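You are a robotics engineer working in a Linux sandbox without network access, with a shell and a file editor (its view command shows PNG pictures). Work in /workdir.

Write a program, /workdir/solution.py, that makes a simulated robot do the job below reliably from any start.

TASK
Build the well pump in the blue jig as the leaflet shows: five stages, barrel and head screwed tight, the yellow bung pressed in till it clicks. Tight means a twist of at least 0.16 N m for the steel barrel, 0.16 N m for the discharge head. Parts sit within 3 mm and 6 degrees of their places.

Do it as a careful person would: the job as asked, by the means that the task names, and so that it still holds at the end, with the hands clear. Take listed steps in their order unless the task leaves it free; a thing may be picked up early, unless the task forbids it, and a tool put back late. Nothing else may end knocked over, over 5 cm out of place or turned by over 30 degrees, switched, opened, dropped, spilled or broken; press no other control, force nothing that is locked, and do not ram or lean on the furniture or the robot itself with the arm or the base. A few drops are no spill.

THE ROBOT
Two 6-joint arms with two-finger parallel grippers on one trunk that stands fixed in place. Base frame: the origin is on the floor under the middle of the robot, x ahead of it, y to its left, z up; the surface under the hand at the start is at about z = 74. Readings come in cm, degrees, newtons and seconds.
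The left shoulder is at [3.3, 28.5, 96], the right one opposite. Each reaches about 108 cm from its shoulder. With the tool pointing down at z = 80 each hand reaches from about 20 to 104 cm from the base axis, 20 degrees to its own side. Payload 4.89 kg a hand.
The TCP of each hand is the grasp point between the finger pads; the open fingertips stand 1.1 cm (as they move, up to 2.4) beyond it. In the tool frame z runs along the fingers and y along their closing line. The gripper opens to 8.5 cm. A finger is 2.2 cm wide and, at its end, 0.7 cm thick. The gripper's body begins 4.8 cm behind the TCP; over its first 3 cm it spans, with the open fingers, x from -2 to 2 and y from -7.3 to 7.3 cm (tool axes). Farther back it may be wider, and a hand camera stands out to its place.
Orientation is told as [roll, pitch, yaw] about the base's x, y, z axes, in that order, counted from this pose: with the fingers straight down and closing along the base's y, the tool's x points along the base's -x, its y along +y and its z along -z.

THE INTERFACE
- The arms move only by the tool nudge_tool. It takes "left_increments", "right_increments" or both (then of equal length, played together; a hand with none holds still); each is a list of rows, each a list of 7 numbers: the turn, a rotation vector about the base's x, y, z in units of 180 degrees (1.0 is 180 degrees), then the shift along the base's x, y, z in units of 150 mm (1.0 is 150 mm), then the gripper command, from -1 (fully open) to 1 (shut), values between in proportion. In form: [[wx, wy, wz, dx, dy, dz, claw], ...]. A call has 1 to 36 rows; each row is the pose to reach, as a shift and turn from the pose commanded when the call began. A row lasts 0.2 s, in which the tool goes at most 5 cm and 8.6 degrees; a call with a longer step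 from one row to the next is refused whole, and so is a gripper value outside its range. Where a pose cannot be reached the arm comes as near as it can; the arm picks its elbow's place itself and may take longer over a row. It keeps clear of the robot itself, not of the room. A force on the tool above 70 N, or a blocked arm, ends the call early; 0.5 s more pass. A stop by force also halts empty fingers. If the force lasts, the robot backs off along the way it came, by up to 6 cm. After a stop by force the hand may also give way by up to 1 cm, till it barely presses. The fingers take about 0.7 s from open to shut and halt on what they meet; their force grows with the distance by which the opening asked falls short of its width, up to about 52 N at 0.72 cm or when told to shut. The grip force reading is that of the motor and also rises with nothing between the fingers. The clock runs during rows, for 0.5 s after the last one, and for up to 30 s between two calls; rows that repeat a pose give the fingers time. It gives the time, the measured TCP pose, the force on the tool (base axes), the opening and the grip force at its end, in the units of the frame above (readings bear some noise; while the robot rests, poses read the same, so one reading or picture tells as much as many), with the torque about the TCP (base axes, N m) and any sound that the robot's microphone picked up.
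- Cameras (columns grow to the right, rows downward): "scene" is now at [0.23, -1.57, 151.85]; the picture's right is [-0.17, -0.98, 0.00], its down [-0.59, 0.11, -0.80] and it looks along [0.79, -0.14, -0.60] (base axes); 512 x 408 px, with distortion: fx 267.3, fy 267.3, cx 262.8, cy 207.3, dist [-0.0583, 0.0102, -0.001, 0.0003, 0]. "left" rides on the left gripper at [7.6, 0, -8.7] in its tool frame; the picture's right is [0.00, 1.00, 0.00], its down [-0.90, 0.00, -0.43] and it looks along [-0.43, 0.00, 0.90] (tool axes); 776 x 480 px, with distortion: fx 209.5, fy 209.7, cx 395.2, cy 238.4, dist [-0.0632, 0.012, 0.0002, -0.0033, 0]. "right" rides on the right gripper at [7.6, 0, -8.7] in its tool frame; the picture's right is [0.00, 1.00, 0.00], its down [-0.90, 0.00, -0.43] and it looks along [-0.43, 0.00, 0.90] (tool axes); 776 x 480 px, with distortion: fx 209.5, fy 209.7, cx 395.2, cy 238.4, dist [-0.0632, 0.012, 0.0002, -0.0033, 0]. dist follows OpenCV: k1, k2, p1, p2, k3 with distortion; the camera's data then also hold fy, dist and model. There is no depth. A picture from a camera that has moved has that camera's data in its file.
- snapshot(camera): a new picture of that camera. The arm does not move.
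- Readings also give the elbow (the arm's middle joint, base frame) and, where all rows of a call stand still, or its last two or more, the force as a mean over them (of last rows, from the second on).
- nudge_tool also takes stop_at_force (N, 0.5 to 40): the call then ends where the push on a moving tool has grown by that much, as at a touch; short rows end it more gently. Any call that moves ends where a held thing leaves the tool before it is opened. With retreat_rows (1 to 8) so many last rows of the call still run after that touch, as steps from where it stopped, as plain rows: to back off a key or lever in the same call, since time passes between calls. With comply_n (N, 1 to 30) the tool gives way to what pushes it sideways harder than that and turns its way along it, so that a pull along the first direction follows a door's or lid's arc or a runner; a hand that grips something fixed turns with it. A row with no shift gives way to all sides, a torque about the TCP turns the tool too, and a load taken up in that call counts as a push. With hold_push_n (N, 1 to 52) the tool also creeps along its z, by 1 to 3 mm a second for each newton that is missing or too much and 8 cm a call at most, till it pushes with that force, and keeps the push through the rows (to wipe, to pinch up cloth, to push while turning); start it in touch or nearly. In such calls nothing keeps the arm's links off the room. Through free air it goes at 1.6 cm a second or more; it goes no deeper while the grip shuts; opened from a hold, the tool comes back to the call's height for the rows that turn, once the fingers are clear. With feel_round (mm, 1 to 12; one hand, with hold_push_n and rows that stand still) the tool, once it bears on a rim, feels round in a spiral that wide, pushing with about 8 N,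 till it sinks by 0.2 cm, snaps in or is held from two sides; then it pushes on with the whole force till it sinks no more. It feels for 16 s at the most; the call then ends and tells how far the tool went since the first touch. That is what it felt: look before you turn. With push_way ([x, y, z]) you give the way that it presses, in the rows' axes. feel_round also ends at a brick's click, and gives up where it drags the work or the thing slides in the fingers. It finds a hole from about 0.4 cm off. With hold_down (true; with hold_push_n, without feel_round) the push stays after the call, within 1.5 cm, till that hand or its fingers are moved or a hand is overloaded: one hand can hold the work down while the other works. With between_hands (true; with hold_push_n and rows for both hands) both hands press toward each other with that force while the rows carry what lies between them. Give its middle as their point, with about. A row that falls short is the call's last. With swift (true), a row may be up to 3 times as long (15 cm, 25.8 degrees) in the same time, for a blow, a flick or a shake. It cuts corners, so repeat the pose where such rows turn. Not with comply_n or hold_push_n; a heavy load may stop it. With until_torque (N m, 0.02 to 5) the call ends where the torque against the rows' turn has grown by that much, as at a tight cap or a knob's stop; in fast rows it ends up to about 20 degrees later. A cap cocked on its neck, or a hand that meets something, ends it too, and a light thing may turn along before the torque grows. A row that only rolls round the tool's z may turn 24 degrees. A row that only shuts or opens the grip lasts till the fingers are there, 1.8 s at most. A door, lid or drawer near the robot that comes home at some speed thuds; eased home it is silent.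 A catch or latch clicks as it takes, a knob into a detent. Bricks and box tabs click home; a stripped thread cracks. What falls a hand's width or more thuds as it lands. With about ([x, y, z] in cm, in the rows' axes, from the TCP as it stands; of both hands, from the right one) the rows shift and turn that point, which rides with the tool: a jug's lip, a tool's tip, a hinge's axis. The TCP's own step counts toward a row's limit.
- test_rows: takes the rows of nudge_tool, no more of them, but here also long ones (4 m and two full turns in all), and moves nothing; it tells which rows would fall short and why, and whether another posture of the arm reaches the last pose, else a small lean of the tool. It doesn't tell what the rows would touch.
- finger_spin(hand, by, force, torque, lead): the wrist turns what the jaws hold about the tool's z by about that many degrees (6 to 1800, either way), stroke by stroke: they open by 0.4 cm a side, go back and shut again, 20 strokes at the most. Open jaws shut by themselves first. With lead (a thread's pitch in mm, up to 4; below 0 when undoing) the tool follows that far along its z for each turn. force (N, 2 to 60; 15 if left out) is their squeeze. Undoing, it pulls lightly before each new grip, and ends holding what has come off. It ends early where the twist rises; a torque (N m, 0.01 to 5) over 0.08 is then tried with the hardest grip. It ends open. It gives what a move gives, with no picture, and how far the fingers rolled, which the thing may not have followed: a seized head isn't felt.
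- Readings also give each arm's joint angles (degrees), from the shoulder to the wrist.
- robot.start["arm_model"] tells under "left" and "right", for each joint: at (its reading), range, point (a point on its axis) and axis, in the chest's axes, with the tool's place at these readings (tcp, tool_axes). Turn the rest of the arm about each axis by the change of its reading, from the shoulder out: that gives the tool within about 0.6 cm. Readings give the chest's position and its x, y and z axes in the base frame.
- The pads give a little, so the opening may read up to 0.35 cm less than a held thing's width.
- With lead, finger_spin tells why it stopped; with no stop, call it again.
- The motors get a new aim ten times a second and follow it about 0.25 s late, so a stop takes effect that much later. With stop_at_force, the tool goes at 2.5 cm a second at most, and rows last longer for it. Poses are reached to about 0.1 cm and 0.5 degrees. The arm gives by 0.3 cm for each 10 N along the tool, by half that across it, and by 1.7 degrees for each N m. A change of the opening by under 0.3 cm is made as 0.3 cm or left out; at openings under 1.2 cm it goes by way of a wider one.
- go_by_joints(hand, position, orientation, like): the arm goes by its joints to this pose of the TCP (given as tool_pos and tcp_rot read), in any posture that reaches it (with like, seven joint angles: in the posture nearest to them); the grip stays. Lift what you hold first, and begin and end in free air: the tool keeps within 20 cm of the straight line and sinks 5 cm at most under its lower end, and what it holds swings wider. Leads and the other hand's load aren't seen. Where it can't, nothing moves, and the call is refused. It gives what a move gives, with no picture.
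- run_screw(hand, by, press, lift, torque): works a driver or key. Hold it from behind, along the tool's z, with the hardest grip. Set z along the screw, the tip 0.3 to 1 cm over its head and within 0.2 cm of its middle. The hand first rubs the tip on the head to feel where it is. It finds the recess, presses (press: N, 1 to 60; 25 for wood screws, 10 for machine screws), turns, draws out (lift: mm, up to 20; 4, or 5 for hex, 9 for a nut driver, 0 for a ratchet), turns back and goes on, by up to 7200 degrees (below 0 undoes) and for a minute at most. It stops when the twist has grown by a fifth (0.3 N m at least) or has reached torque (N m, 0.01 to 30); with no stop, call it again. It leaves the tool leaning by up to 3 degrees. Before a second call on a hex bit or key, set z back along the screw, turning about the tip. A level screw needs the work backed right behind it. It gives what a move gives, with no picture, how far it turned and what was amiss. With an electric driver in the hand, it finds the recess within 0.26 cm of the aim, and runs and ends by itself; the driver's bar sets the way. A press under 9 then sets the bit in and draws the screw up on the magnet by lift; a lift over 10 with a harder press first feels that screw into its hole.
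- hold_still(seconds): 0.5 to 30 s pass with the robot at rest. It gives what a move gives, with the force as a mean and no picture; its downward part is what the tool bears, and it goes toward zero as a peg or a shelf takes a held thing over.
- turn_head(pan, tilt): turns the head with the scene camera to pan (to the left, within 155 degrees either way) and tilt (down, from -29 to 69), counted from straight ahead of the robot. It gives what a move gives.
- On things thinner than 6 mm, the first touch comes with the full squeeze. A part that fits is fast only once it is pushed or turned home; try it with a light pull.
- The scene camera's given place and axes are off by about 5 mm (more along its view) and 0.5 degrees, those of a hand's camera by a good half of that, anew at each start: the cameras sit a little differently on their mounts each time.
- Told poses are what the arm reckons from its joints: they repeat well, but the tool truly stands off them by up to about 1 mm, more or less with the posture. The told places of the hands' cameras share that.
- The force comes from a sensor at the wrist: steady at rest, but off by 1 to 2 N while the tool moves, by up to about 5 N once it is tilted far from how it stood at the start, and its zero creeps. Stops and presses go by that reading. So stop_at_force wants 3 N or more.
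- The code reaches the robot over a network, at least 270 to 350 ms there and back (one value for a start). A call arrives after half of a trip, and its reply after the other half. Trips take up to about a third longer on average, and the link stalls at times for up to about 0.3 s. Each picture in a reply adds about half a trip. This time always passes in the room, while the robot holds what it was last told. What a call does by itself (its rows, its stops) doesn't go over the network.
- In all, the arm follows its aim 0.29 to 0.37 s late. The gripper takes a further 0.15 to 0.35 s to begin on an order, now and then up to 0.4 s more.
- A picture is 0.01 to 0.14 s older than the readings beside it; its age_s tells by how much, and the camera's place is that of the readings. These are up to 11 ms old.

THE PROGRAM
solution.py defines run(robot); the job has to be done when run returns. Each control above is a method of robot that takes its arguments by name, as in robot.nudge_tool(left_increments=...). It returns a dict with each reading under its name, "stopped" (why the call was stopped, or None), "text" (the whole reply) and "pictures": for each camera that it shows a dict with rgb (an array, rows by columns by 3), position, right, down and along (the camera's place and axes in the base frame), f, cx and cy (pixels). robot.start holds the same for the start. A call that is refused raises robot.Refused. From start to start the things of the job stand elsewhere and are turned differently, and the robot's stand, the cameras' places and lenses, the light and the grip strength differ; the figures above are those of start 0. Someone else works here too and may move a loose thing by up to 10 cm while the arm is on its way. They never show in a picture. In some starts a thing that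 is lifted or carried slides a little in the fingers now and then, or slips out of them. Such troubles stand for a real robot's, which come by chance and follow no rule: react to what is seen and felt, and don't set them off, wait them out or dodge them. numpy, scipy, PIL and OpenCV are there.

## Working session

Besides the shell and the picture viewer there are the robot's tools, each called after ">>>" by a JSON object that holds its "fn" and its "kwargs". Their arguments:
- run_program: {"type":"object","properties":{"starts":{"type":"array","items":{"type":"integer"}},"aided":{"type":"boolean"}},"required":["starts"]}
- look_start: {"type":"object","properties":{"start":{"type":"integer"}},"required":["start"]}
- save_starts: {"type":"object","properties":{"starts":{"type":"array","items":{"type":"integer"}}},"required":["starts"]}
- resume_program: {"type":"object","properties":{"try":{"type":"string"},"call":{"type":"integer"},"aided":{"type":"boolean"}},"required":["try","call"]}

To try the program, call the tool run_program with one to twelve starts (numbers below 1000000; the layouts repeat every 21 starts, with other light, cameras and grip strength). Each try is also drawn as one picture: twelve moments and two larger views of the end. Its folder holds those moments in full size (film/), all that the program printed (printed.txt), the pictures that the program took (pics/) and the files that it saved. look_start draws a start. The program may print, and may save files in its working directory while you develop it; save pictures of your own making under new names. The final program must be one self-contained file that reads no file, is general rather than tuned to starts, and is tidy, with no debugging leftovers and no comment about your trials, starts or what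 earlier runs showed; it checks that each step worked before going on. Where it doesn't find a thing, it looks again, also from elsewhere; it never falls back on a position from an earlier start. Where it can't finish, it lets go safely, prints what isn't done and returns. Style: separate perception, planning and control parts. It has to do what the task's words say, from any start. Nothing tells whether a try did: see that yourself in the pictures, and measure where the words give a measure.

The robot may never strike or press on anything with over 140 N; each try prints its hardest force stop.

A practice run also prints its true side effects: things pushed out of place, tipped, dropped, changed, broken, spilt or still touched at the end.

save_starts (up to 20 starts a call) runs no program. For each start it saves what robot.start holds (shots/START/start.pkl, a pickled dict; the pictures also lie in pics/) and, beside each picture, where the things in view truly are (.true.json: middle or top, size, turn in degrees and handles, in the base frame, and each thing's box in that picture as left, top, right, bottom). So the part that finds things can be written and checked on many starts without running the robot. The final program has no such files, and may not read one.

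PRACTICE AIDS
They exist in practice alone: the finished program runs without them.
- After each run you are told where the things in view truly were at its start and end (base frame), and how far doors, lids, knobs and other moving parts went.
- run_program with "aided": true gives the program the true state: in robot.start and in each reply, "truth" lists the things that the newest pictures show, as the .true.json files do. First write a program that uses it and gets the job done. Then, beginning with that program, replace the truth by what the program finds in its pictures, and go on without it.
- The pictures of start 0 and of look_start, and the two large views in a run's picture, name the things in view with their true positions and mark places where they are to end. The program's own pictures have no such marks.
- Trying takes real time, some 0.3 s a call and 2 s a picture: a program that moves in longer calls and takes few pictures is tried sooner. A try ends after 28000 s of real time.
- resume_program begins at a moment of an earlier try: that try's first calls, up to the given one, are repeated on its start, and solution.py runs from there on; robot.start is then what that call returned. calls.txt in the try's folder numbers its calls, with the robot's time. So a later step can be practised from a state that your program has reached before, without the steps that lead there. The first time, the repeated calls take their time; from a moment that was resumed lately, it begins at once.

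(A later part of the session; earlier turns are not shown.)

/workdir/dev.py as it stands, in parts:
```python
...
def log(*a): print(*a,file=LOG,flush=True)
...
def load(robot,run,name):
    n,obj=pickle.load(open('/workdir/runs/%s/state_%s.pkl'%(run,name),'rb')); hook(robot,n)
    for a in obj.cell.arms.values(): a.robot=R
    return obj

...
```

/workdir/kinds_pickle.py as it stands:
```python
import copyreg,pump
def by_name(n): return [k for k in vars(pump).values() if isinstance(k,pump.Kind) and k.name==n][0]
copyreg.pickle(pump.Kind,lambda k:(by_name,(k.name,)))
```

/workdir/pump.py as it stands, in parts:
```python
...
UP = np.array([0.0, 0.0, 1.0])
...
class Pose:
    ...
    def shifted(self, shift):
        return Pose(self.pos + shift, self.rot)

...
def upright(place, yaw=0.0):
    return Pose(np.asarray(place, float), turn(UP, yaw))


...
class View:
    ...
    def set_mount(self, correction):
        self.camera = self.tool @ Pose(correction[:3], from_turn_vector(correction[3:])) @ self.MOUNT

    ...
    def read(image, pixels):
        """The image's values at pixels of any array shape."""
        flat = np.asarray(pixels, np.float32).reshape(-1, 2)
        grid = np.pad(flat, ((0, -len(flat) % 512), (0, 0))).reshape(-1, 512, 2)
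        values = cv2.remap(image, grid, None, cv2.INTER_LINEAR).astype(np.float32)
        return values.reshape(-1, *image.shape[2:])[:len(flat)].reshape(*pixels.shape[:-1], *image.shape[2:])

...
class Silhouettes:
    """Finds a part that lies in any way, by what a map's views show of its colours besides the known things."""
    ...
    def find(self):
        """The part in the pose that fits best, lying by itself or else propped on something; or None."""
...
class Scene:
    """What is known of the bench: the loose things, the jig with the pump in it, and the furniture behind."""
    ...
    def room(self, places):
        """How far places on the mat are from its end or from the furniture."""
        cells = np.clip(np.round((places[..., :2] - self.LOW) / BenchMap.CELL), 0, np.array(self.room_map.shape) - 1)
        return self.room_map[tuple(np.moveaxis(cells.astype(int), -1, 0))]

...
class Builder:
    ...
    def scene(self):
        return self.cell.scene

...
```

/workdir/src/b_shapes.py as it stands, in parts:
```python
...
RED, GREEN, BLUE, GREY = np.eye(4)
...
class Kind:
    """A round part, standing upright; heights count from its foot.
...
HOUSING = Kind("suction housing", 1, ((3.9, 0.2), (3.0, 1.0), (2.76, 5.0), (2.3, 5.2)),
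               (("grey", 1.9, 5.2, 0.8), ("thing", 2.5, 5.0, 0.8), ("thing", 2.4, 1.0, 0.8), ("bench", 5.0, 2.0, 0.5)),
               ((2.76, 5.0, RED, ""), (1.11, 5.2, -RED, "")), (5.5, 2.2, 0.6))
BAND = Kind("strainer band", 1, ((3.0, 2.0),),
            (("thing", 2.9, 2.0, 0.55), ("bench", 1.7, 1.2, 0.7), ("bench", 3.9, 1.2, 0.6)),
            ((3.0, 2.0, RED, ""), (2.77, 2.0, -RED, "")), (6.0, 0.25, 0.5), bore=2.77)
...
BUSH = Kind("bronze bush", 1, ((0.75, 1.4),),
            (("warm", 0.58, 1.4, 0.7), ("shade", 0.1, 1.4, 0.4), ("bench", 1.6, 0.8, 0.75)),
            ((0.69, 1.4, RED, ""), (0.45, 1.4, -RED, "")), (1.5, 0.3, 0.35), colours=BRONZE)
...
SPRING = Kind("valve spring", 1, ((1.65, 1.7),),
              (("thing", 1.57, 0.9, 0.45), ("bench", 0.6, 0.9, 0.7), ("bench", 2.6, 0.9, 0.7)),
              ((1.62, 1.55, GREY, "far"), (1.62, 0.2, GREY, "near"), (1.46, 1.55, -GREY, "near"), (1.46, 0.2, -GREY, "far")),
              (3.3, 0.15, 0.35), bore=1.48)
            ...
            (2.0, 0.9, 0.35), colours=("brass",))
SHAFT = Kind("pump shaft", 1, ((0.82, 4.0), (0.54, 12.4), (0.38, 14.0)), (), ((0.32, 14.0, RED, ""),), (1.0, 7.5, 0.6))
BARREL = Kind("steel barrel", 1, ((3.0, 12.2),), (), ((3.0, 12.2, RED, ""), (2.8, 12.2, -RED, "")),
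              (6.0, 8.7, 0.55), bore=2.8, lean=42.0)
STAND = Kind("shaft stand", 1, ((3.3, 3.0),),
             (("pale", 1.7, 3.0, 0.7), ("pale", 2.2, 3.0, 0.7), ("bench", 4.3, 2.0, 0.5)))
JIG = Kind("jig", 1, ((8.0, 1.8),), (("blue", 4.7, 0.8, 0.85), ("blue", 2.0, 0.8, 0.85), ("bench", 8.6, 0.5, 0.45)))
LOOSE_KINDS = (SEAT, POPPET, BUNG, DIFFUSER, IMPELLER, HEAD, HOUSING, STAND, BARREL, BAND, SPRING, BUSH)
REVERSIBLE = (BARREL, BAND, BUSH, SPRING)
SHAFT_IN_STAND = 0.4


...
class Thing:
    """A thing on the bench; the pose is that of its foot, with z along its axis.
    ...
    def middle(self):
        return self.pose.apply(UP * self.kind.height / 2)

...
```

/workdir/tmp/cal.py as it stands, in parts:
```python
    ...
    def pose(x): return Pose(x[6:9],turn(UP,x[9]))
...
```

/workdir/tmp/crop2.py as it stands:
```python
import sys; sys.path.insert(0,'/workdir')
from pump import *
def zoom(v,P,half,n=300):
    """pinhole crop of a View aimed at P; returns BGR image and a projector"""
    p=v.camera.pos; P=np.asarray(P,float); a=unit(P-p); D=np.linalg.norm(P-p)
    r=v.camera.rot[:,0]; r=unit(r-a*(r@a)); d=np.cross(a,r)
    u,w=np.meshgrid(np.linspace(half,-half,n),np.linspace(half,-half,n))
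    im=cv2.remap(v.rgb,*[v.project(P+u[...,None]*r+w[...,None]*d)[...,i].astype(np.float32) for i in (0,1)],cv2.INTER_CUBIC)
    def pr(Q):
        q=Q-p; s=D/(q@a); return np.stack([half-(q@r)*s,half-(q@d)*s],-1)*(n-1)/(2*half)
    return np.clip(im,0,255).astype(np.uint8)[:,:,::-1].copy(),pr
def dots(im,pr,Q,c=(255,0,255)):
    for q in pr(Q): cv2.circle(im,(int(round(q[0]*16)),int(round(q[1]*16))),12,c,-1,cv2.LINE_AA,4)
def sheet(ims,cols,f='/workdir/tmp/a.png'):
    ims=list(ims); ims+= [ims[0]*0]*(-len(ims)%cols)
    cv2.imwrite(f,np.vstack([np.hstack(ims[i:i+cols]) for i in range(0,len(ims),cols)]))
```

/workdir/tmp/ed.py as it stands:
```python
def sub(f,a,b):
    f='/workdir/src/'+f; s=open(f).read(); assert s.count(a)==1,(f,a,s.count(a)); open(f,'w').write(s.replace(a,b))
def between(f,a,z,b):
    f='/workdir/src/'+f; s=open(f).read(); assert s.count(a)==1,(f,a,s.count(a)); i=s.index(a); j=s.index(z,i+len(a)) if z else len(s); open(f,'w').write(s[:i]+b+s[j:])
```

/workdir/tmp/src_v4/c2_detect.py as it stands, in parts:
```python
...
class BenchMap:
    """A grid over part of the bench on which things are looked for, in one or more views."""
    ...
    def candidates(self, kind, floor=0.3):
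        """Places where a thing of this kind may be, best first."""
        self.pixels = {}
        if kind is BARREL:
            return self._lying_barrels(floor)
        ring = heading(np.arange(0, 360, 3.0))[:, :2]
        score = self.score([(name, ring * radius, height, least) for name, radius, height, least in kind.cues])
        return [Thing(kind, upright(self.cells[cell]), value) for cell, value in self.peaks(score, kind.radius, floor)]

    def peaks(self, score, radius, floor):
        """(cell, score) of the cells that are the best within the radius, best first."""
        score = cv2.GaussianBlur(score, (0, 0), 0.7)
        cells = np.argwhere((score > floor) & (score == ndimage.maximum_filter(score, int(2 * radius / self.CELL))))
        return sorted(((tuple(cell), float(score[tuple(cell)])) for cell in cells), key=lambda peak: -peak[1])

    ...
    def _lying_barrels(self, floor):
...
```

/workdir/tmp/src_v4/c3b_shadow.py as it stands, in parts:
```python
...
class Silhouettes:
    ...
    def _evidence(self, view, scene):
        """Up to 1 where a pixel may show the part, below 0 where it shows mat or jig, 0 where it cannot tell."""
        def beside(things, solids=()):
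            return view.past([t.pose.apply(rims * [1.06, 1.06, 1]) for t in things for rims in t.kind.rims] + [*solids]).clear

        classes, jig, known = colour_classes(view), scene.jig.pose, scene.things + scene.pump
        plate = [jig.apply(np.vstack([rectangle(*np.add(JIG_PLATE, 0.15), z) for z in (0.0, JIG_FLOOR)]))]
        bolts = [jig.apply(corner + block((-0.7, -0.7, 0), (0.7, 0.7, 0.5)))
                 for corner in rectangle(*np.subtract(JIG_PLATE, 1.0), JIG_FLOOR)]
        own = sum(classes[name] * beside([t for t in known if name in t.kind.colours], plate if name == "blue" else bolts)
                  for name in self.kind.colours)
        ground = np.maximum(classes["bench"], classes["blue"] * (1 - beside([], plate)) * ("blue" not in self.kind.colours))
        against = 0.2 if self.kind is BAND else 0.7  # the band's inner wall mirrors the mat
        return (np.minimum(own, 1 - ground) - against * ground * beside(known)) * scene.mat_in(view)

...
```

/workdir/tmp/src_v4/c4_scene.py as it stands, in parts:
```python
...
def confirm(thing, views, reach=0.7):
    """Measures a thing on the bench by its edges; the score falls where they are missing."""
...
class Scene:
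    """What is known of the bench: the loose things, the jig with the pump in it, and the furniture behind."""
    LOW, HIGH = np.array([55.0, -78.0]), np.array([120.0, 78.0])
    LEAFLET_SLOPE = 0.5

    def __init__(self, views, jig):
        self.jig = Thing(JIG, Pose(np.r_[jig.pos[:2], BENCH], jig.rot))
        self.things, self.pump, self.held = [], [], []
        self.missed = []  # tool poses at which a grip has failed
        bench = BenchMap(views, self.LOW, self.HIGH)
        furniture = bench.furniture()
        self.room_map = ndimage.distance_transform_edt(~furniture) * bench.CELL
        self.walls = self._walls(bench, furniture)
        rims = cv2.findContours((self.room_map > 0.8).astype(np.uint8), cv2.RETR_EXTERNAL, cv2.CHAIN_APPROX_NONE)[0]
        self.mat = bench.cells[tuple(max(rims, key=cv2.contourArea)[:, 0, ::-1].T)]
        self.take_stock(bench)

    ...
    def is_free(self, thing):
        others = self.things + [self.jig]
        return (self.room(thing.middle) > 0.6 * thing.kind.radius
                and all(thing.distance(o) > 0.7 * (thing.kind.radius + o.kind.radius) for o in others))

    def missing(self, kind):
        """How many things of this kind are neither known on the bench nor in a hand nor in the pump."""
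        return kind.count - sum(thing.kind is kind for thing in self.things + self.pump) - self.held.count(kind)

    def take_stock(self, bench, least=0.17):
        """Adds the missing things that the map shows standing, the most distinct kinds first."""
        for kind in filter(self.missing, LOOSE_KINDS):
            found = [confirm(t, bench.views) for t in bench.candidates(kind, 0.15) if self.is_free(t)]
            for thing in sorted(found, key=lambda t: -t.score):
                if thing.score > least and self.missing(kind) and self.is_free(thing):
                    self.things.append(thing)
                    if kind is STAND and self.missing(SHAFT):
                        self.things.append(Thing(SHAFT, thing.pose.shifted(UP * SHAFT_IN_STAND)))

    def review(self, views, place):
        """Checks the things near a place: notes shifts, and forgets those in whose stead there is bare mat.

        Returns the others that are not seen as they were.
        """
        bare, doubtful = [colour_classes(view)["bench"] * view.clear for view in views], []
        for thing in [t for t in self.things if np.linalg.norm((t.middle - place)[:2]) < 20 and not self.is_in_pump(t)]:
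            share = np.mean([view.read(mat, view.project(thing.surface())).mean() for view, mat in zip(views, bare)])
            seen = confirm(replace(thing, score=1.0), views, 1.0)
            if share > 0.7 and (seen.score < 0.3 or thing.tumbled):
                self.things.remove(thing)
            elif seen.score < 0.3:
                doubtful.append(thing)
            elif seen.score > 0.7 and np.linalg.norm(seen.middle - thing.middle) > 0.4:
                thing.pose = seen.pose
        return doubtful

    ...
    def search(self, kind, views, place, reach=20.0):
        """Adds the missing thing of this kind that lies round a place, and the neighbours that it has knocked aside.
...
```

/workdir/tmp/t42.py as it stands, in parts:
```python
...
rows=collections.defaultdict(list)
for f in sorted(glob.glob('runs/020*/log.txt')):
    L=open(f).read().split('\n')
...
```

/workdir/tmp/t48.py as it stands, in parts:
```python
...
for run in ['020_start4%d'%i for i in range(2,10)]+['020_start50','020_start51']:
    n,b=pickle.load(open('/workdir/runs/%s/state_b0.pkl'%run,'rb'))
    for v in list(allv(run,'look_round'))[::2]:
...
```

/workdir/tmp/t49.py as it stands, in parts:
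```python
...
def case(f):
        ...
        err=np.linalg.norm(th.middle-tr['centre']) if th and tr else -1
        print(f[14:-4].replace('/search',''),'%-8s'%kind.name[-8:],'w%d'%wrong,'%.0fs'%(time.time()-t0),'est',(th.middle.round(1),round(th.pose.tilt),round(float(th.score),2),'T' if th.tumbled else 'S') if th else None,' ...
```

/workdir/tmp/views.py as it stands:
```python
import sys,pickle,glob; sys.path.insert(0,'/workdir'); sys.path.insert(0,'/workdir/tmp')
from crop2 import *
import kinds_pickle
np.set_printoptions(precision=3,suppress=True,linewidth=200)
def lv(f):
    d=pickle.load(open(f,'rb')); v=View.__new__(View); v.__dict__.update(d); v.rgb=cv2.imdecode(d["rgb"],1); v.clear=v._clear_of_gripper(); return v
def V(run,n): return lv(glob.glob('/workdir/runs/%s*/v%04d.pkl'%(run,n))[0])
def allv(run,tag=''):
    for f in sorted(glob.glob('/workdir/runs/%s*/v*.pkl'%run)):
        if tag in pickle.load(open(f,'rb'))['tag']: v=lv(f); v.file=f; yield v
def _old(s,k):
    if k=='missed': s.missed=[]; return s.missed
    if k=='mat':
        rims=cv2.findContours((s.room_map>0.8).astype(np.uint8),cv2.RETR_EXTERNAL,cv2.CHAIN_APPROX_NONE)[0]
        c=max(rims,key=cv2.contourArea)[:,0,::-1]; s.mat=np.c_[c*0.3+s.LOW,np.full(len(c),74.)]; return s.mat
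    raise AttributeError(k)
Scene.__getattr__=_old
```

```bash
cd /workdir; python3 - <<'P'
import sys; sys.path.insert(0,'tmp')
from ed import *
sub('b_shapes.py','''SHAFT = Kind("pump shaft", 1, ((0.82, 4.0), (0.54, 12.4), (0.38, 14.0)), (), ((0.32, 14.0, RED, ""),), (1.0, 7.5, 0.6))
BARREL = Kind("steel barrel", 1, ((3.0, 12.2),), (), ((3.0, 12.2, RED, ""), (2.8, 12.2, -RED, "")),
              (6.0, 8.7, 0.55), bore=2.8, lean=42.0)
''','''SHAFT = Kind("pump shaft", 1, ((0.82, 4.0), (0.54, 12.4), (0.38, 14.0)),
             (("pale", 0.1, 14.0, 0.7), ("grey", 0.68, 4.0, 0.55), ("bench", 0.9, 14.0, 0.45)),
             ((0.32, 14.0, RED, ""),), (1.0, 7.5, 0.6))
BARREL = Kind("steel barrel", 1, ((3.0, 12.2),),
              (("grey", 2.9, 12.2, 0.45), ("shade", 2.0, 12.2, 0.9), ("bench", 3.7, 12.2, 0.5)),
              ((3.0, 12.2, RED, ""), (2.8, 12.2, -RED, "")), (6.0, 8.7, 0.55), bore=2.8, lean=42.0)
''')
sub('b_shapes.py','HOUSING, STAND, BARREL, BAND, SPRING, BUSH)','HOUSING, STAND, SHAFT, BARREL, BAND, SPRING, BUSH)')
sub('c2_detect.py','''        if kind is BARREL:
            return self._lying_barrels(floor)
''','')
sub('c2_detect.py','''        return [Thing(kind, upright(self.cells[cell]), value) for cell, value in self.peaks(score, kind.radius, floor)]
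''','''        found = [Thing(kind, upright(self.cells[cell]), value) for cell, value in self.peaks(score, kind.radius, floor)]
        return sorted(found + (self._lying_barrels(floor) if kind is BARREL else []), key=lambda thing: -thing.score)
''')
between('c4_scene.py','    def take_stock(self','    def review(','''    def candidates(self, kind, bench):
        """Where a thing of this kind may be: at free places that the map shows, or, for the shaft, in its stand."""
        stands = [thing.pose for thing in self.things if thing.kind is STAND and kind is SHAFT]
        return ([Thing(SHAFT, pose.shifted(UP * SHAFT_IN_STAND)) for pose in stands]
                + [thing for thing in bench.candidates(kind, 0.15) if self.is_free(thing)])

    def take_stock(self, bench, least=0.17):
        """Adds the missing things that the map shows standing, the most distinct kinds first."""
        for kind in filter(self.missing, LOOSE_KINDS):
            found = [confirm(thing, bench.views) for thing in self.candidates(kind, bench)]
            for thing in sorted(found, key=lambda t: -t.score):
                if thing.score > least and self.missing(kind) and (kind is SHAFT or self.is_free(thing)):
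                    self.things.append(thing)

''')
P
./build.sh; cat > tmp/t59.py <<'P'
import sys; sys.path.insert(0,'/workdir/tmp')
from t49 import *
for f in ['66/search_779','69/search_180','71/search_194','72/search_275','72/search_234','67/search_118','67/search_172','67/search_183']:
    s,kind,place,views,mine,wrong=case('runs/021_start%s.pkl'%f)
    b=BenchMap(views,place[:2]-20,place[:2]+20)
    print(f,kind.name,[(m['centre'],m['tilt']) for m in mine])
    print('   cands',[(t.middle.round(1).tolist(),round(t.score,2),round(confirm(t,views).score,2)) for t in s.candidates(kind,b)][:6])
    th=s.search(kind,views,place,9.0 if '183' in f else 20.0)
    print('   ',th and (th.middle,round(th.pose.tilt),th.score,th.tumbled))
P
python3 tmp/t59.py; grep -l "survey\|Scene(" tmp/t*.py
```

```text
66/search_779 steel barrel [([94.0, -28.0, 80.1], 0)]
   cands [([94.2, -28.1, 80.1], 0.55, 0.55), ([110.4, -24.2, 80.1], 0.3, 0.0), ([102.9, -17.9, 80.1], 0.22, 0.0)]
    (array([ 94.004, -28.016,  80.1  ]), 0, 0.5506006597138065, False)
69/search_180 pump shaft [([94.5, 15.0, 81.4], 0)]
   cands [([94.3, 15.0, 81.4], 1.0, 1.0), ([76.3, 23.5, 81.0], 0.36, 0.0), ([107.2, 19.3, 81.0], 0.34, 0.0), ([85.9, 21.7, 81.0], 0.27, 0.0), ([87.4, 22.9, 81.0], 0.26, 0.07)]
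    (array([94.5  , 14.982, 81.4  ]), 0, 1.0, False)
71/search_194 pump shaft [([82.5, 14.3, 81.0], 0)]
   cands [([94.6, 30.0, 81.4], 1.0, 0.0), ([82.5, 14.4, 81.0], 0.62, 0.62)]
    (array([82.497, 14.278, 81.   ]), 0, 0.6225648429635843, False)
72/search_275 pump shaft [([81.8, 20.1, 81.0], 0)]
   cands [([94.3, 24.9, 81.4], 1.0, 0.0), ([97.7, 4.8, 81.0], 0.67, 0.0), ([81.8, 20.1, 81.0], 0.66, 0.66), ([91.4, 24.6, 81.0], 0.37, 0.0), ([101.9, 26.1, 81.0], 0.24, 0.0), ([95.9, 5.1, 81.0], 0.2, 0.0)]
    (array([81.727, 20.169, 81.   ]), 0, 0.6607168113418475, False)
72/search_234 pump shaft [([80.9, 22.5, 74.8], 93)]
   cands [([94.3, 24.9, 81.4], 1.0, 0.0), ([103.6, 25.4, 81.0], 0.54, 0.0), ([107.5, -4.0, 81.0], 0.54, 0.0), ([102.4, 25.1, 81.0], 0.53, 0.0), ([91.3, 23.3, 81.0], 0.29, 0.0), ([85.0, 12.8, 81.0], 0.23, 0.07)]
    (array([80.898, 22.641, 74.728]), 92, np.float64(0.4340552862216417), True)
67/search_118 suction housing [([98.6, 6.4, 76.9], 94)]
   cands []
    None
67/search_172 suction housing [([98.6, 6.4, 76.9], 94)]
   cands [([98.9, 6.4, 76.6], 0.64, 0.0)]
    (array([99.057,  6.048, 77.26 ]), 103, np.float64(0.4503572374400911), True)
67/search_183 suction housing [([98.6, 6.4, 76.9], 94)]
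   cands []
    None
tmp/t13.py
tmp/t16.py
tmp/t17.py
tmp/t18.py
tmp/t3.py
tmp/t4.py
tmp/t6.py
```

```bash
cd /workdir; cat > tmp/t60.py <<'P'
import sys; sys.path.insert(0,'/workdir/tmp')
from t49 import *
ims=[]
for f in ['67/search_118','67/search_183']:
    s,kind,place,views,mine,wrong=case('runs/021_start%s.pkl'%f)
    c=np.array(mine[0]['centre']); print(place,c,s.room(c))
    b=BenchMap(views,place[:2]-20,place[:2]+20); S=Silhouettes(kind,b,s); th=S.find(); print(th.middle,th.pose.tilt,th.score,s.room(th.middle))
    for v,e in zip(views,S.evidence):
        ims.append(zoom(v,c,6,280)[0]); w=copy.copy(v); w.rgb=np.dstack([np.clip(128+127*e,0,255).astype(np.uint8)]*3); ims.append(zoom(w,c,6,280)[0])
sheet(ims,6)
P
python3 tmp/t60.py
```

```text
[88.939  8.414 83.769] [98.6  6.4 76.9] 3.5999999999999996
[100.297   5.628  77.26 ] 103.0 0.27493572829817386 1.7999999999999998
[99.057  6.048 77.26 ] [98.6  6.4 76.9] 3.5999999999999996
[99.47   6.061 77.26 ] 103.0 0.2253979863274015 2.6999999999999997
```

View /workdir/tmp/a.png

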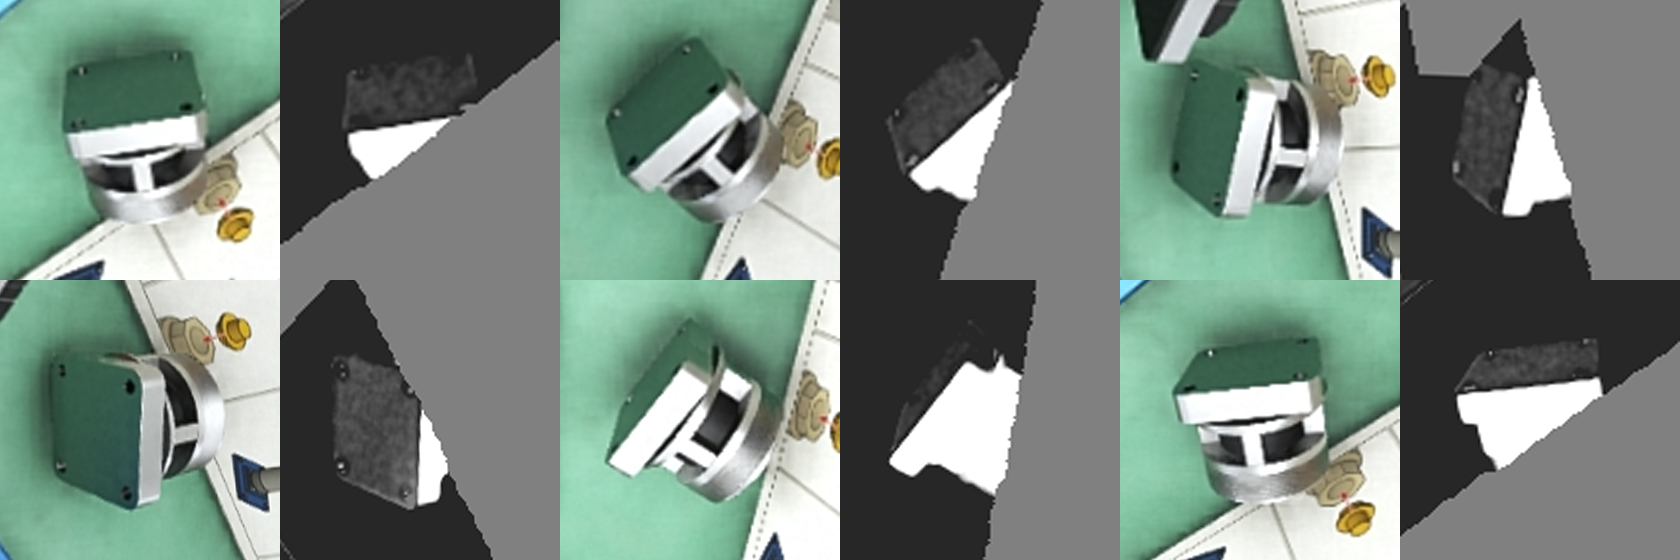

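```bash
cd /workdir; cat > tmp/t61.py <<'P'
import sys; sys.path.insert(0,'/workdir/tmp')
from t49 import *
import re
fs=sorted(glob.glob('runs/02[01]_*/search_*.pkl'),key=lambda f:(f.split('/')[1],int(f.split('_')[-1][:-4])))[int(sys.argv[1])::int(sys.argv[2])]
for f in fs:
    n=int(f.split('_')[-1][:-4]); m=re.search(r'SEARCH %d .*? r(\d+)'%n,open(f.rsplit('/',1)[0]+'/log.txt').read())
    s,kind,place,views,mine,wrong=case(f)
    if len(sys.argv)>3 and kind.name.split()[-1] not in sys.argv[3]: continue
    th=s.search(kind,views,place,float(m.group(1)) if m else 20.0)
    mine=sorted(mine,key=lambda t:np.linalg.norm(np.array(t['centre'])-(th.middle if th else place)))
    tr=mine[0] if mine else None
    err=np.linalg.norm(th.middle-tr['centre']) if th and tr else -1
    print(f[14:-4].replace('/search',''),'%-8s'%kind.name[-8:],'est',(round(th.pose.tilt),round(float(th.score),2),'T' if th.tumbled else 'S') if th else None,'true',(tr['tilt'],'d%.0f'%np.linalg.norm((tr['centre']-place)[:2])) if tr else None,'err %.1f'%err,flush=True)
P
K="housing shaft barrel band impeller spring"
(python3 tmp/t61.py 0 2 "$K" > tmp/o0 & python3 tmp/t61.py 1 2 "$K" > tmp/o1; wait); cat tmp/o0 tmp/o1 | sort > tmp/before.txt
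python3 - <<'P'
import sys; sys.path.insert(0,'tmp')
from ed import *
sub('c3b_shadow.py','''        against = 0.2 if self.kind is BAND else 0.7  # the band's inner wall mirrors the mat
''','''        against = 0.2 if self.kind is BAND else 0.7 - 0.65 * classes["shade"] * (self.kind in MIRRORING)
''')
sub('b_shapes.py','''REVERSIBLE = (BARREL, BAND, BUSH, SPRING)
''','''REVERSIBLE = (BARREL, BAND, BUSH, SPRING)
MIRRORING = (HOUSING, SHAFT, BARREL, BAND)
''')
sub('b_shapes.py','("pale", 0.1, 14.0, 0.7), ("grey", 0.68, 4.0, 0.55)','("pale", 0.1, 14.0, 0.5), ("grey", 0.68, 4.0, 0.4)')
sub('b_shapes.py','("grey", 2.9, 12.2, 0.45)','("grey", 2.9, 12.2, 0.3)')
sub('c4_scene.py','''        self.mat = bench.cells[tuple(max(rims, key=cv2.contourArea)[:, 0, ::-1].T)]
''','''        self.mat = np.minimum(bench.cells[tuple(max(rims, key=cv2.contourArea)[:, 0, ::-1].T)], [self.REACH, np.inf, np.inf])
''')
sub('c4_scene.py','''    LEAFLET_SLOPE = 0.5
''','''    LEAFLET_SLOPE, REACH = 0.5, 108.0
''')
P
./build.sh; (python3 tmp/t61.py 0 2 "$K" > tmp/o0 & python3 tmp/t61.py 1 2 "$K" > tmp/o1; wait); cat tmp/o0 tmp/o1 | sort > tmp/after.txt; paste -d'|' tmp/before.txt <(cut -d' ' -f2- tmp/after.txt | sed 's/.*est//; s/true.*err/err/')
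```

```text
42_157 e spring est (0, 0.85, 'S') true None err -1.0| (0, 0.85, 'S') err -1.0
42_193 mp shaft est (92, 0.64, 'T') true (93, 'd13') err 0.3| (92, 0.7, 'T') err 0.2
42_228  housing est (0, 0.93, 'S') true (0, 'd2') err 0.1| (0, 0.93, 'S') err 0.1
42_291 impeller est (180, 0.89, 'T') true (0, 'd5') err 17.7| (180, 0.89, 'T') err 17.7
42_533 l barrel est (58, 0.32, 'T') true None err -1.0| (90, 0.33, 'T') err -1.0
42_544 l barrel est (0, 0.69, 'S') true None err -1.0| (0, 0.85, 'S') err -1.0
42_574 ner band est (26, 0.78, 'T') true (0, 'd12') err 35.5| (26, 0.78, 'T') err 35.5
43_228 impeller est (0, 0.95, 'S') true (0, 'd4') err 0.1| (0, 0.95, 'S') err 0.1
43_260 e spring est None true None err -1.0| None err -1.0
43_288 impeller est (0, 0.95, 'S') true (0, 'd4') err 0.0| (0, 0.95, 'S') err 0.0
43_352  housing est (0, 0.99, 'S') true (0, 'd5') err 0.1| (0, 0.99, 'S') err 0.1
43_372  housing est None true (0, 'd26') err -1.0| None err -1.0
43_391  housing est None true (0, 'd26') err -1.0| (180, 0.45, 'T') err 19.3
43_410  housing est None true (0, 'd24') err -1.0| (180, 0.41, 'T') err 19.2
43_430  housing est None true (0, 'd26') err -1.0| None err -1.0
43_450  housing est None true (0, 'd25') err -1.0| None err -1.0
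43_470  housing est None true (0, 'd26') err -1.0| None err -1.0
43_501 mp shaft est (92, 0.33, 'T') true (93, 'd36') err 78.2| (92, 0.39, 'T') err 77.7
43_522 mp shaft est (92, 0.38, 'T') true (93, 'd23') err 82.1| (92, 0.42, 'T') err 82.2
43_542 mp shaft est (92, 0.4, 'T') true (93, 'd14') err 78.3| (92, 0.44, 'T') err 78.3
43_730 ner band est (71, 0.78, 'T') true (90, 'd15') err 12.4| (71, 0.78, 'T') err 12.4
43_804 l barrel est (90, 0.68, 'T') true None err -1.0| (90, 0.7, 'T') err -1.0
43_825 l barrel est None true None err -1.0| None err -1.0
43_845 l barrel est None true None err -1.0| None err -1.0
43_865 l barrel est None true None err -1.0| None err -1.0
43_884 l barrel est None true None err -1.0| None err -1.0
43_903 l barrel est None true None err -1.0| None err -1.0
43_922 l barrel est None true None err -1.0| None err -1.0
44_189  housing est (0, 0.97, 'S') true (8, 'd3') err 0.5| (0, 0.97, 'S') err 0.5
44_236 impeller est (0, 0.86, 'T') true (173, 'd9') err 0.1| (0, 0.86, 'T') err 0.1
44_255 impeller est (0, 0.75, 'T') true (180, 'd2') err 0.1| (0, 0.75, 'T') err 0.1
44_281 impeller est (90, 0.65, 'T') true (90, 'd0') err 0.1| (90, 0.65, 'T') err 0.1
44_355 ner band est (0, 0.92, 'S') true (0, 'd1') err 0.0| (0, 0.92, 'S') err 0.0
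44_391 mp shaft est (0, 0.35, 'T') true (0, 'd1') err 1.0| (0, 0.51, 'T') err 1.0
44_470 l barrel est (90, 0.84, 'T') true None err -1.0| (90, 0.85, 'T') err -1.0
44_488 l barrel est (90, 0.85, 'T') true (90, 'd3') err 2.0| (90, 0.87, 'T') err 2.0
44_506 l barrel est (90, 0.86, 'T') true (90, 'd1') err 2.0| (90, 0.88, 'T') err 2.0
44_524 l barrel est (90, 0.86, 'T') true (90, 'd1') err 2.0| (90, 0.88, 'T') err 2.0
44_542 l barrel est (90, 0.86, 'T') true (90, 'd1') err 2.0| (90, 0.88, 'T') err 2.0
44_738 impeller est (0, 0.77, 'T') true (156, 'd10') err 0.5| (0, 0.77, 'T') err 0.5
44_764 impeller est (180, 0.93, 'T') true (180, 'd3') err 0.0| (180, 0.93, 'T') err 0.0
44_790 impeller est (180, 0.93, 'T') true (180, 'd2') err 0.0| (180, 0.93, 'T') err 0.0
44_846 mp shaft est None true (99, 'd44') err -1.0| None err -1.0
44_866 mp shaft est (36, 0.31, 'T') true (99, 'd34') err 9.4| (35, 0.49, 'T') err 7.8
44_886 mp shaft est None true (99, 'd24') err -1.0| None err -1.0
44_906 mp shaft est None true (99, 'd26') err -1.0| (9, 0.37, 'T') err 7.9
44_926 mp shaft est (92, 0.69, 'T') true (99, 'd1') err 0.8| (92, 0.73, 'T') err 0.8
45_185 impeller est (180, 0.92, 'T') true (180, 'd3') err 0.1| (180, 0.92, 'T') err 0.1
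45_304 impeller est (0, 0.96, 'S') true (0, 'd4') err 0.0| (0, 0.96, 'S') err 0.0
45_368 mp shaft est (92, 0.53, 'T') true (93, 'd6') err 0.1| (92, 0.64, 'T') err 0.1
45_387 mp shaft est (92, 0.51, 'T') true (93, 'd4') err 0.1| (92, 0.64, 'T') err 0.1
45_407 mp shaft est None true (93, 'd31') err -1.0| (93, 0.69, 'T') err 2.9
45_438 e spring est None true None err -1.0| None err -1.0
45_466 ner band est (79, 0.48, 'T') true (0, 'd0') err 5.2| (79, 0.48, 'T') err 5.2
45_486 ner band est (90, 0.45, 'T') true (0, 'd27') err 5.3| (90, 0.45, 'T') err 5.3
45_508 ner band est (66, 0.54, 'T') true (0, 'd24') err 4.5| (66, 0.54, 'T') err 4.5
45_527 ner band est (59, 0.66, 'T') true (0, 'd26') err 5.3| (59, 0.66, 'T') err 5.3
45_546 ner band est (90, 0.42, 'T') true (0, 'd25') err 5.2| (90, 0.42, 'T') err 5.2
45_565 ner band est (76, 0.35, 'T') true (0, 'd26') err 4.3| (76, 0.35, 'T') err 4.3
45_585 ner band est (71, 0.49, 'T') true (0, 'd24') err 4.4| (71, 0.49, 'T') err 4.4
45_664  housing est (0, 0.73, 'T') true (5, 'd0') err 1.1| (180, 0.58, 'T') err 1.4
45_684  housing est None true (5, 'd34') err -1.0| None err -1.0
45_703  housing est None true (5, 'd32') err -1.0| None err -1.0
45_722  housing est None true (5, 'd32') err -1.0| None err -1.0
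45_741  housing est None true (5, 'd32') err -1.0| None err -1.0
45_760  housing est None true (5, 'd32') err -1.0| None err -1.0
45_779  housing est None true (5, 'd32') err -1.0| None err -1.0
45_833 l barrel est None true None err -1.0| None err -1.0
46_205 mp shaft est (92, 0.84, 'T') true (0, 'd16') err 17.6| (92, 0.86, 'T') err 17.6
47_235 e spring est (0, 0.96, 'S') true None err -1.0| (0, 0.96, 'S') err -1.0
47_298 l barrel est (90, 0.77, 'T') true None err -1.0| (90, 0.82, 'T') err -1.0
47_478  housing est (0, 0.95, 'S') true (0, 'd4') err 0.1| (0, 0.95, 'S') err 0.1
47_510 impeller est (0, 0.85, 'S') true (0, 'd13') err 0.1| (0, 0.85, 'S') err 0.1
47_566 ner band est (90, 0.7, 'T') true (25, 'd2') err 21.3| (90, 0.7, 'T') err 21.3
47_598 mp shaft est (92, 0.46, 'T') true (88, 'd5') err 16.7| (92, 0.66, 'T') err 0.6
47_617 mp shaft est (96, 0.54, 'T') true (88, 'd20') err 16.0| (92, 0.56, 'T') err 16.0
47_637 mp shaft est None true (88, 'd57') err -1.0| (31, 0.4, 'T') err 31.7
47_692 mp shaft est (92, 0.72, 'T') true (88, 'd9') err 0.6| (92, 0.75, 'T') err 0.6
47_756 impeller est (0, 0.76, 'T') true (13, 'd1') err 15.2| (0, 0.76, 'T') err 15.2
47_774 impeller est (28, 0.78, 'T') true (13, 'd5') err 14.0| (28, 0.78, 'T') err 14.0
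47_793 impeller est (21, 0.71, 'T') true (20, 'd20') err 1.6| (21, 0.71, 'T') err 1.6
47_812 impeller est (39, 0.75, 'T') true (13, 'd5') err 14.0| (39, 0.75, 'T') err 14.0
47_831 impeller est (16, 0.78, 'T') true (13, 'd16') err 13.1| (16, 0.78, 'T') err 13.1
48_212 e spring est (90, 0.51, 'T') true (90, 'd9') err 0.6| (90, 0.51, 'T') err 0.6
48_233 e spring est None true (90, 'd34') err -1.0| None err -1.0
48_269 mp shaft est (0, 0.71, 'S') true (0, 'd5') err 0.1| (0, 0.75, 'S') err 0.1
48_478 l barrel est (90, 0.93, 'S') true None err -1.0| (90, 0.93, 'S') err -1.0
48_530 impeller est (0, 0.87, 'S') true (0, 'd1') err 0.1| (0, 0.87, 'S') err 0.1
48_587 ner band est (23, 0.46, 'T') true (22, 'd0') err 0.4| (23, 0.46, 'T') err 0.4
48_673 impeller est (0, 0.92, 'S') true (0, 'd9') err 0.0| (0, 0.92, 'S') err 0.0
48_752  housing est (0, 0.97, 'S') true (0, 'd3') err 0.0| (0, 0.97, 'S') err 0.0
49_1025 ner band est None true (173, 'd68') err -1.0| None err -1.0
49_1044 ner band est None true (173, 'd70') err -1.0| None err -1.0
49_1063 ner band est None true (173, 'd72') err -1.0| None err -1.0
49_1083 ner band est None true (173, 'd50') err -1.0| None err -1.0
49_1137 ner band est None true (173, 'd68') err -1.0| None err -1.0
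49_1156 ner band est None true (173, 'd71') err -1.0| None err -1.0
49_1175 ner band est None true (173, 'd72') err -1.0| None err -1.0
49_294 mp shaft est (0, 0.56, 'S') true (0, 'd0') err 0.0| (0, 0.61, 'S') err 0.0
49_314 mp shaft est (0, 0.52, 'S') true (0, 'd15') err 0.4| (0, 0.55, 'S') err 0.4
49_542 impeller est (0, 0.95, 'S') true (0, 'd1') err 0.0| (0, 0.95, 'S') err 0.0
49_574 e spring est (47, 0.42, 'T') true (90, 'd9') err 17.6| (47, 0.42, 'T') err 17.6
49_593 e spring est (90, 0.55, 'T') true (90, 'd18') err 10.2| (90, 0.55, 'T') err 10.2
49_612 e spring est (90, 0.64, 'T') true (90, 'd9') err 9.7| (90, 0.64, 'T') err 9.7
49_631 e spring est (90, 0.57, 'T') true (90, 'd18') err 10.2| (90, 0.57, 'T') err 10.2
49_650 e spring est (90, 0.64, 'T') true (90, 'd8') err 9.6| (90, 0.64, 'T') err 9.6
49_670 e spring est (90, 0.52, 'T') true (90, 'd6') err 13.9| (90, 0.52, 'T') err 13.9
49_689 e spring est (90, 0.4, 'T') true (90, 'd22') err 10.2| (90, 0.4, 'T') err 10.2
49_721  housing est (0, 0.87, 'S') true (0, 'd3') err 0.0| (0, 0.87, 'S') err 0.0
49_844 impeller est (0, 0.93, 'S') true (0, 'd1') err 0.0| (0, 0.93, 'S') err 0.0
49_902 l barrel est (90, 0.99, 'S') true None err -1.0| (90, 0.99, 'S') err -1.0
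49_952 ner band est (90, 0.42, 'T') true (173, 'd2') err 9.5| (90, 0.42, 'T') err 9.5
49_971 ner band est (18, 0.32, 'T') true (173, 'd14') err 1.1| (18, 0.32, 'T') err 1.1
50_181 impeller est (0, 0.94, 'S') true (0, 'd3') err 0.1| (0, 0.94, 'S') err 0.1
50_274 ner band est (0, 0.92, 'S') true (180, 'd4') err 0.1| (0, 0.92, 'S') err 0.1
50_460 e spring est (0, 0.62, 'S') true None err -1.0| (0, 0.62, 'S') err -1.0
50_545 l barrel est None true None err -1.0| None err -1.0
50_576 impeller est (0, 0.7, 'T') true (0, 'd39') err 38.4| (0, 0.7, 'T') err 38.4
50_607  housing est (0, 0.97, 'S') true (0, 'd7') err 6.4| (0, 0.97, 'S') err 6.4
50_655 mp shaft est (92, 0.6, 'T') true (0, 'd21') err 25.4| (92, 0.71, 'T') err 25.4
50_704 mp shaft est (92, 0.36, 'T') true (0, 'd24') err 17.4| (92, 0.45, 'T') err 17.4
51_201 e spring est None true None err -1.0| None err -1.0
51_237 ner band est (0, 0.9, 'S') true (9, 'd0') err 0.4| (0, 0.9, 'S') err 0.4
51_277  housing est (0, 0.64, 'T') true (19, 'd2') err 1.1| (0, 0.64, 'T') err 1.1
51_342 mp shaft est None true (0, 'd0') err -1.0| None err -1.0
51_360 mp shaft est (92, 0.56, 'T') true (93, 'd6') err 0.1| (92, 0.63, 'T') err 0.2
51_408 l barrel est (90, 0.46, 'T') true None err -1.0| (90, 0.56, 'T') err -1.0
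51_455 impeller est (0, 0.96, 'S') true (0, 'd12') err 0.1| (0, 0.96, 'S') err 0.1
51_653 mp shaft est None true (93, 'd38') err -1.0| None err -1.0
63_360 impeller est (0, 0.95, 'S') true (0, 'd4') err 0.1| (0, 0.95, 'S') err 0.1
63_371 impeller est (0, 0.95, 'S') true (0, 'd0') err 0.1| (0, 0.95, 'S') err 0.1
66_779 l barrel est (0, 0.55, 'S') true (0, 'd0') err 0.0| (0, 0.68, 'S') err 0.0
66_835 l barrel est None true (0, 'd96') err -1.0| None err -1.0
66_849 l barrel est None true (0, 'd71') err -1.0| None err -1.0
66_860 l barrel est None true (0, 'd56') err -1.0| None err -1.0
66_870 l barrel est None true (0, 'd48') err -1.0| None err -1.0
67_118  housing est None true (94, 'd10') err -1.0| None err -1.0
67_172  housing est (103, 0.45, 'T') true (94, 'd1') err 0.7| (103, 0.44, 'T') err 1.2
67_183  housing est None true (94, 'd1') err -1.0| None err -1.0
67_199  housing est None true (94, 'd40') err -1.0| None err -1.0
67_210  housing est None true (94, 'd60') err -1.0| None err -1.0
67_221  housing est None true (94, 'd82') err -1.0| None err -1.0
68_152 ner band est (68, 0.46, 'T') true (26, 'd3') err 2.1| (68, 0.46, 'T') err 2.1
68_161 ner band est (29, 0.54, 'T') true (26, 'd2') err 0.2| (29, 0.54, 'T') err 0.2
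68_183 ner band est (28, 0.48, 'T') true (25, 'd2') err 0.3| (28, 0.48, 'T') err 0.3
68_192 ner band est (27, 0.42, 'T') true (25, 'd0') err 0.2| (27, 0.42, 'T') err 0.2
68_219 ner band est (0, 0.89, 'S') true (0, 'd0') err 0.1| (0, 0.89, 'S') err 0.1
68_232 ner band est (0, 0.76, 'S') true (0, 'd0') err 0.1| (0, 0.76, 'S') err 0.1
68_254 ner band est (0, 0.89, 'S') true (0, 'd1') err 0.1| (0, 0.89, 'S') err 0.1
68_267 ner band est (0, 0.79, 'S') true (0, 'd0') err 0.1| (0, 0.79, 'S') err 0.1
68_444 impeller est (0, 0.93, 'S') true (0, 'd0') err 0.1| (0, 0.93, 'S') err 0.1
68_456 impeller est (0, 0.93, 'S') true (0, 'd0') err 0.1| (0, 0.93, 'S') err 0.1
69_180 mp shaft est (0, 1.0, 'S') true (0, 'd0') err 0.0| (0, 1.0, 'S') err 0.0
69_234 mp shaft est (92, 0.36, 'T') true (0, 'd45') err 45.9| (92, 0.37, 'T') err 45.7
69_243 mp shaft est None true (0, 'd45') err -1.0| None err -1.0
69_253 mp shaft est (92, 0.33, 'T') true (0, 'd43') err 45.8| (92, 0.34, 'T') err 45.8
69_262 mp shaft est None true (0, 'd45') err -1.0| (92, 0.3, 'T') err 45.9
69_272 mp shaft est (0, 1.0, 'S') true (0, 'd36') err 0.1| (0, 1.0, 'S') err 0.1
69_283 mp shaft est None true (0, 'd53') err -1.0| None err -1.0
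70_116  housing est (0, 0.96, 'S') true (0, 'd2') err 0.1| (0, 0.96, 'S') err 0.1
70_125  housing est None true (0, 'd0') err -1.0| (0, 0.36, 'T') err 0.7
70_229 ner band est (0, 0.83, 'S') true (0, 'd4') err 0.1| (0, 0.83, 'S') err 0.1
70_240 ner band est (0, 0.7, 'S') true (0, 'd0') err 0.0| (0, 0.7, 'S') err 0.0
70_482 impeller est (0, 0.93, 'S') true (0, 'd0') err 0.1| (0, 0.93, 'S') err 0.1
70_494 impeller est (0, 0.96, 'S') true (0, 'd0') err 0.0| (0, 0.96, 'S') err 0.0
71_194 mp shaft est (0, 0.62, 'S') true (0, 'd1') err 0.0| (0, 0.66, 'S') err 0.0
71_247 mp shaft est (92, 0.53, 'T') true (0, 'd79') err 79.4| (92, 0.54, 'T') err 79.4
71_256 mp shaft est (92, 0.37, 'T') true (0, 'd79') err 80.3| (92, 0.38, 'T') err 80.3
71_276 mp shaft est (92, 0.53, 'T') true (0, 'd80') err 79.5| (92, 0.53, 'T') err 79.5
71_287 mp shaft est (92, 0.36, 'T') true (0, 'd79') err 80.8| (92, 0.36, 'T') err 80.8
72_121  housing est (0, 0.95, 'S') true (0, 'd2') err 0.1| (0, 0.95, 'S') err 0.1
72_133  housing est (0, 0.95, 'S') true (0, 'd0') err 0.1| (0, 0.95, 'S') err 0.1
72_234 mp shaft est (92, 0.43, 'T') true (93, 'd10') err 0.2| (92, 0.53, 'T') err 0.2
72_248 mp shaft est (92, 0.54, 'T') true (93, 'd0') err 0.1| (92, 0.68, 'T') err 0.1
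72_275 mp shaft est (0, 0.66, 'S') true (0, 'd0') err 0.1| (0, 0.74, 'S') err 0.1
72_329 mp shaft est (92, 0.41, 'T') true (0, 'd55') err 55.4| (92, 0.42, 'T') err 55.3
72_338 mp shaft est (92, 0.33, 'T') true (0, 'd55') err 55.5| (92, 0.36, 'T') err 55.4
```

```bash
cd /workdir; cat > tmp/t62.py <<'P'
import sys,time; sys.path.insert(0,'/workdir/tmp')
from views import *
for d in sorted(glob.glob('runs/021_*')+glob.glob('runs/019_*'))[int(sys.argv[1])::2]:
    try: n,b=pickle.load(open(d+'/state_b0.pkl','rb'))
    except Exception as e: print(d,'no state',repr(e)[:60]); continue
    vs=[lv(f) for f in sorted(glob.glob(d+'/v*.pkl')) if int(f[-8:-4])<=n]
    views=[]
    for h in ('left','right'):
        mine=[v for v in vs if v.hand==h][:6]
        for v in mine: v.set_mount(b.cell.arms[h].mount)
        views+=mine
    t0=time.time(); s=Scene(views,b.cell.jig_seen['left']); old=b.cell.scene.things
    diff=[t.kind.name for t in s.things if min((np.linalg.norm(t.middle-o.middle) for o in old if o.kind is t.kind),default=9)>0.5]
    sh=[t for t in s.things if t.kind is SHAFT]
    print(d[5:],'%.0fs'%(time.time()-t0),len(s.things),len(old),'missing',[k.name for k in LOOSE_KINDS if s.missing(k)],'diff',diff,'shaft',[(round(t.score,2),t.pose.pos[2]) for t in sh],'least',min((round(t.score,2),t.kind.name) for t in s.things),flush=True)
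P
(python3 tmp/t62.py 0 > tmp/o0 2>&1 & python3 tmp/t62.py 1 > tmp/o1 2>&1; wait); cat tmp/o0 tmp/o1 | sort
```

```text
019_start1 20s 20 20 missing ['steel barrel'] diff [] shaft [(0.73, np.float64(74.4000001911992))] least (0.58, 'diffuser')
019_start24 20s 21 21 missing [] diff [] shaft [(0.57, np.float64(74.39999996668043))] least (0.28, 'diffuser')
019_start4 19s 21 21 missing [] diff [] shaft [(0.57, np.float64(74.40000036337706))] least (0.57, 'pump shaft')
019_start7 21s 20 19 missing ['diffuser'] diff ['diffuser'] shaft [(0.94, np.float64(74.3999963911626))] least (0.27, 'diffuser')
021_start63 23s 21 21 missing [] diff [] shaft [(1.0, np.float64(74.3999955541491))] least (0.53, 'diffuser')
021_start64 19s 21 21 missing [] diff [] shaft [(0.57, np.float64(74.4000001989738))] least (0.38, 'steel barrel')
021_start65 33s 21 21 missing [] diff [] shaft [(0.62, np.float64(74.40000073348453))] least (0.36, 'diffuser')
021_start66 20s 21 21 missing [] diff [] shaft [(0.68, np.float64(74.4000010848341))] least (0.46, 'bronze bush')
021_start67 24s 21 21 missing [] diff [] shaft [(0.73, np.float64(74.40000093577079))] least (0.36, 'diffuser')
021_start68 24s 21 21 missing [] diff [] shaft [(0.78, np.float64(74.40000209949115))] least (0.39, 'diffuser')
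021_start69 21s 21 21 missing [] diff [] shaft [(0.89, np.float64(74.39999949282641))] least (0.68, 'bronze bush')
021_start70 30s 21 21 missing [] diff [] shaft [(1.0, np.float64(74.40000101313926))] least (0.38, 'diffuser')
021_start71 23s 21 21 missing [] diff [] shaft [(0.89, np.float64(74.40000213682605))] least (0.36, 'diffuser')
021_start72 25s 21 21 missing [] diff [] shaft [(0.52, np.float64(74.40000287412073))] least (0.24, 'bronze bush')
runs/019_start21 no state FileNotFoundError(2, 'No such file or directory')
runs/019_start22 no state FileNotFoundError(2, 'No such file or directory')
runs/019_start23 no state FileNotFoundError(2, 'No such file or directory')
runs/019_start26 no state FileNotFoundError(2, 'No such file or directory')
runs/019_start30 no state FileNotFoundError(2, 'No such file or directory')
runs/019_start5 no state FileNotFoundError(2, 'No such file or directory')
runs/019_start6 no state FileNotFoundError(2, 'No such file or directory')
runs/019_start8 no state FileNotFoundError(2, 'No such file or directory')
```

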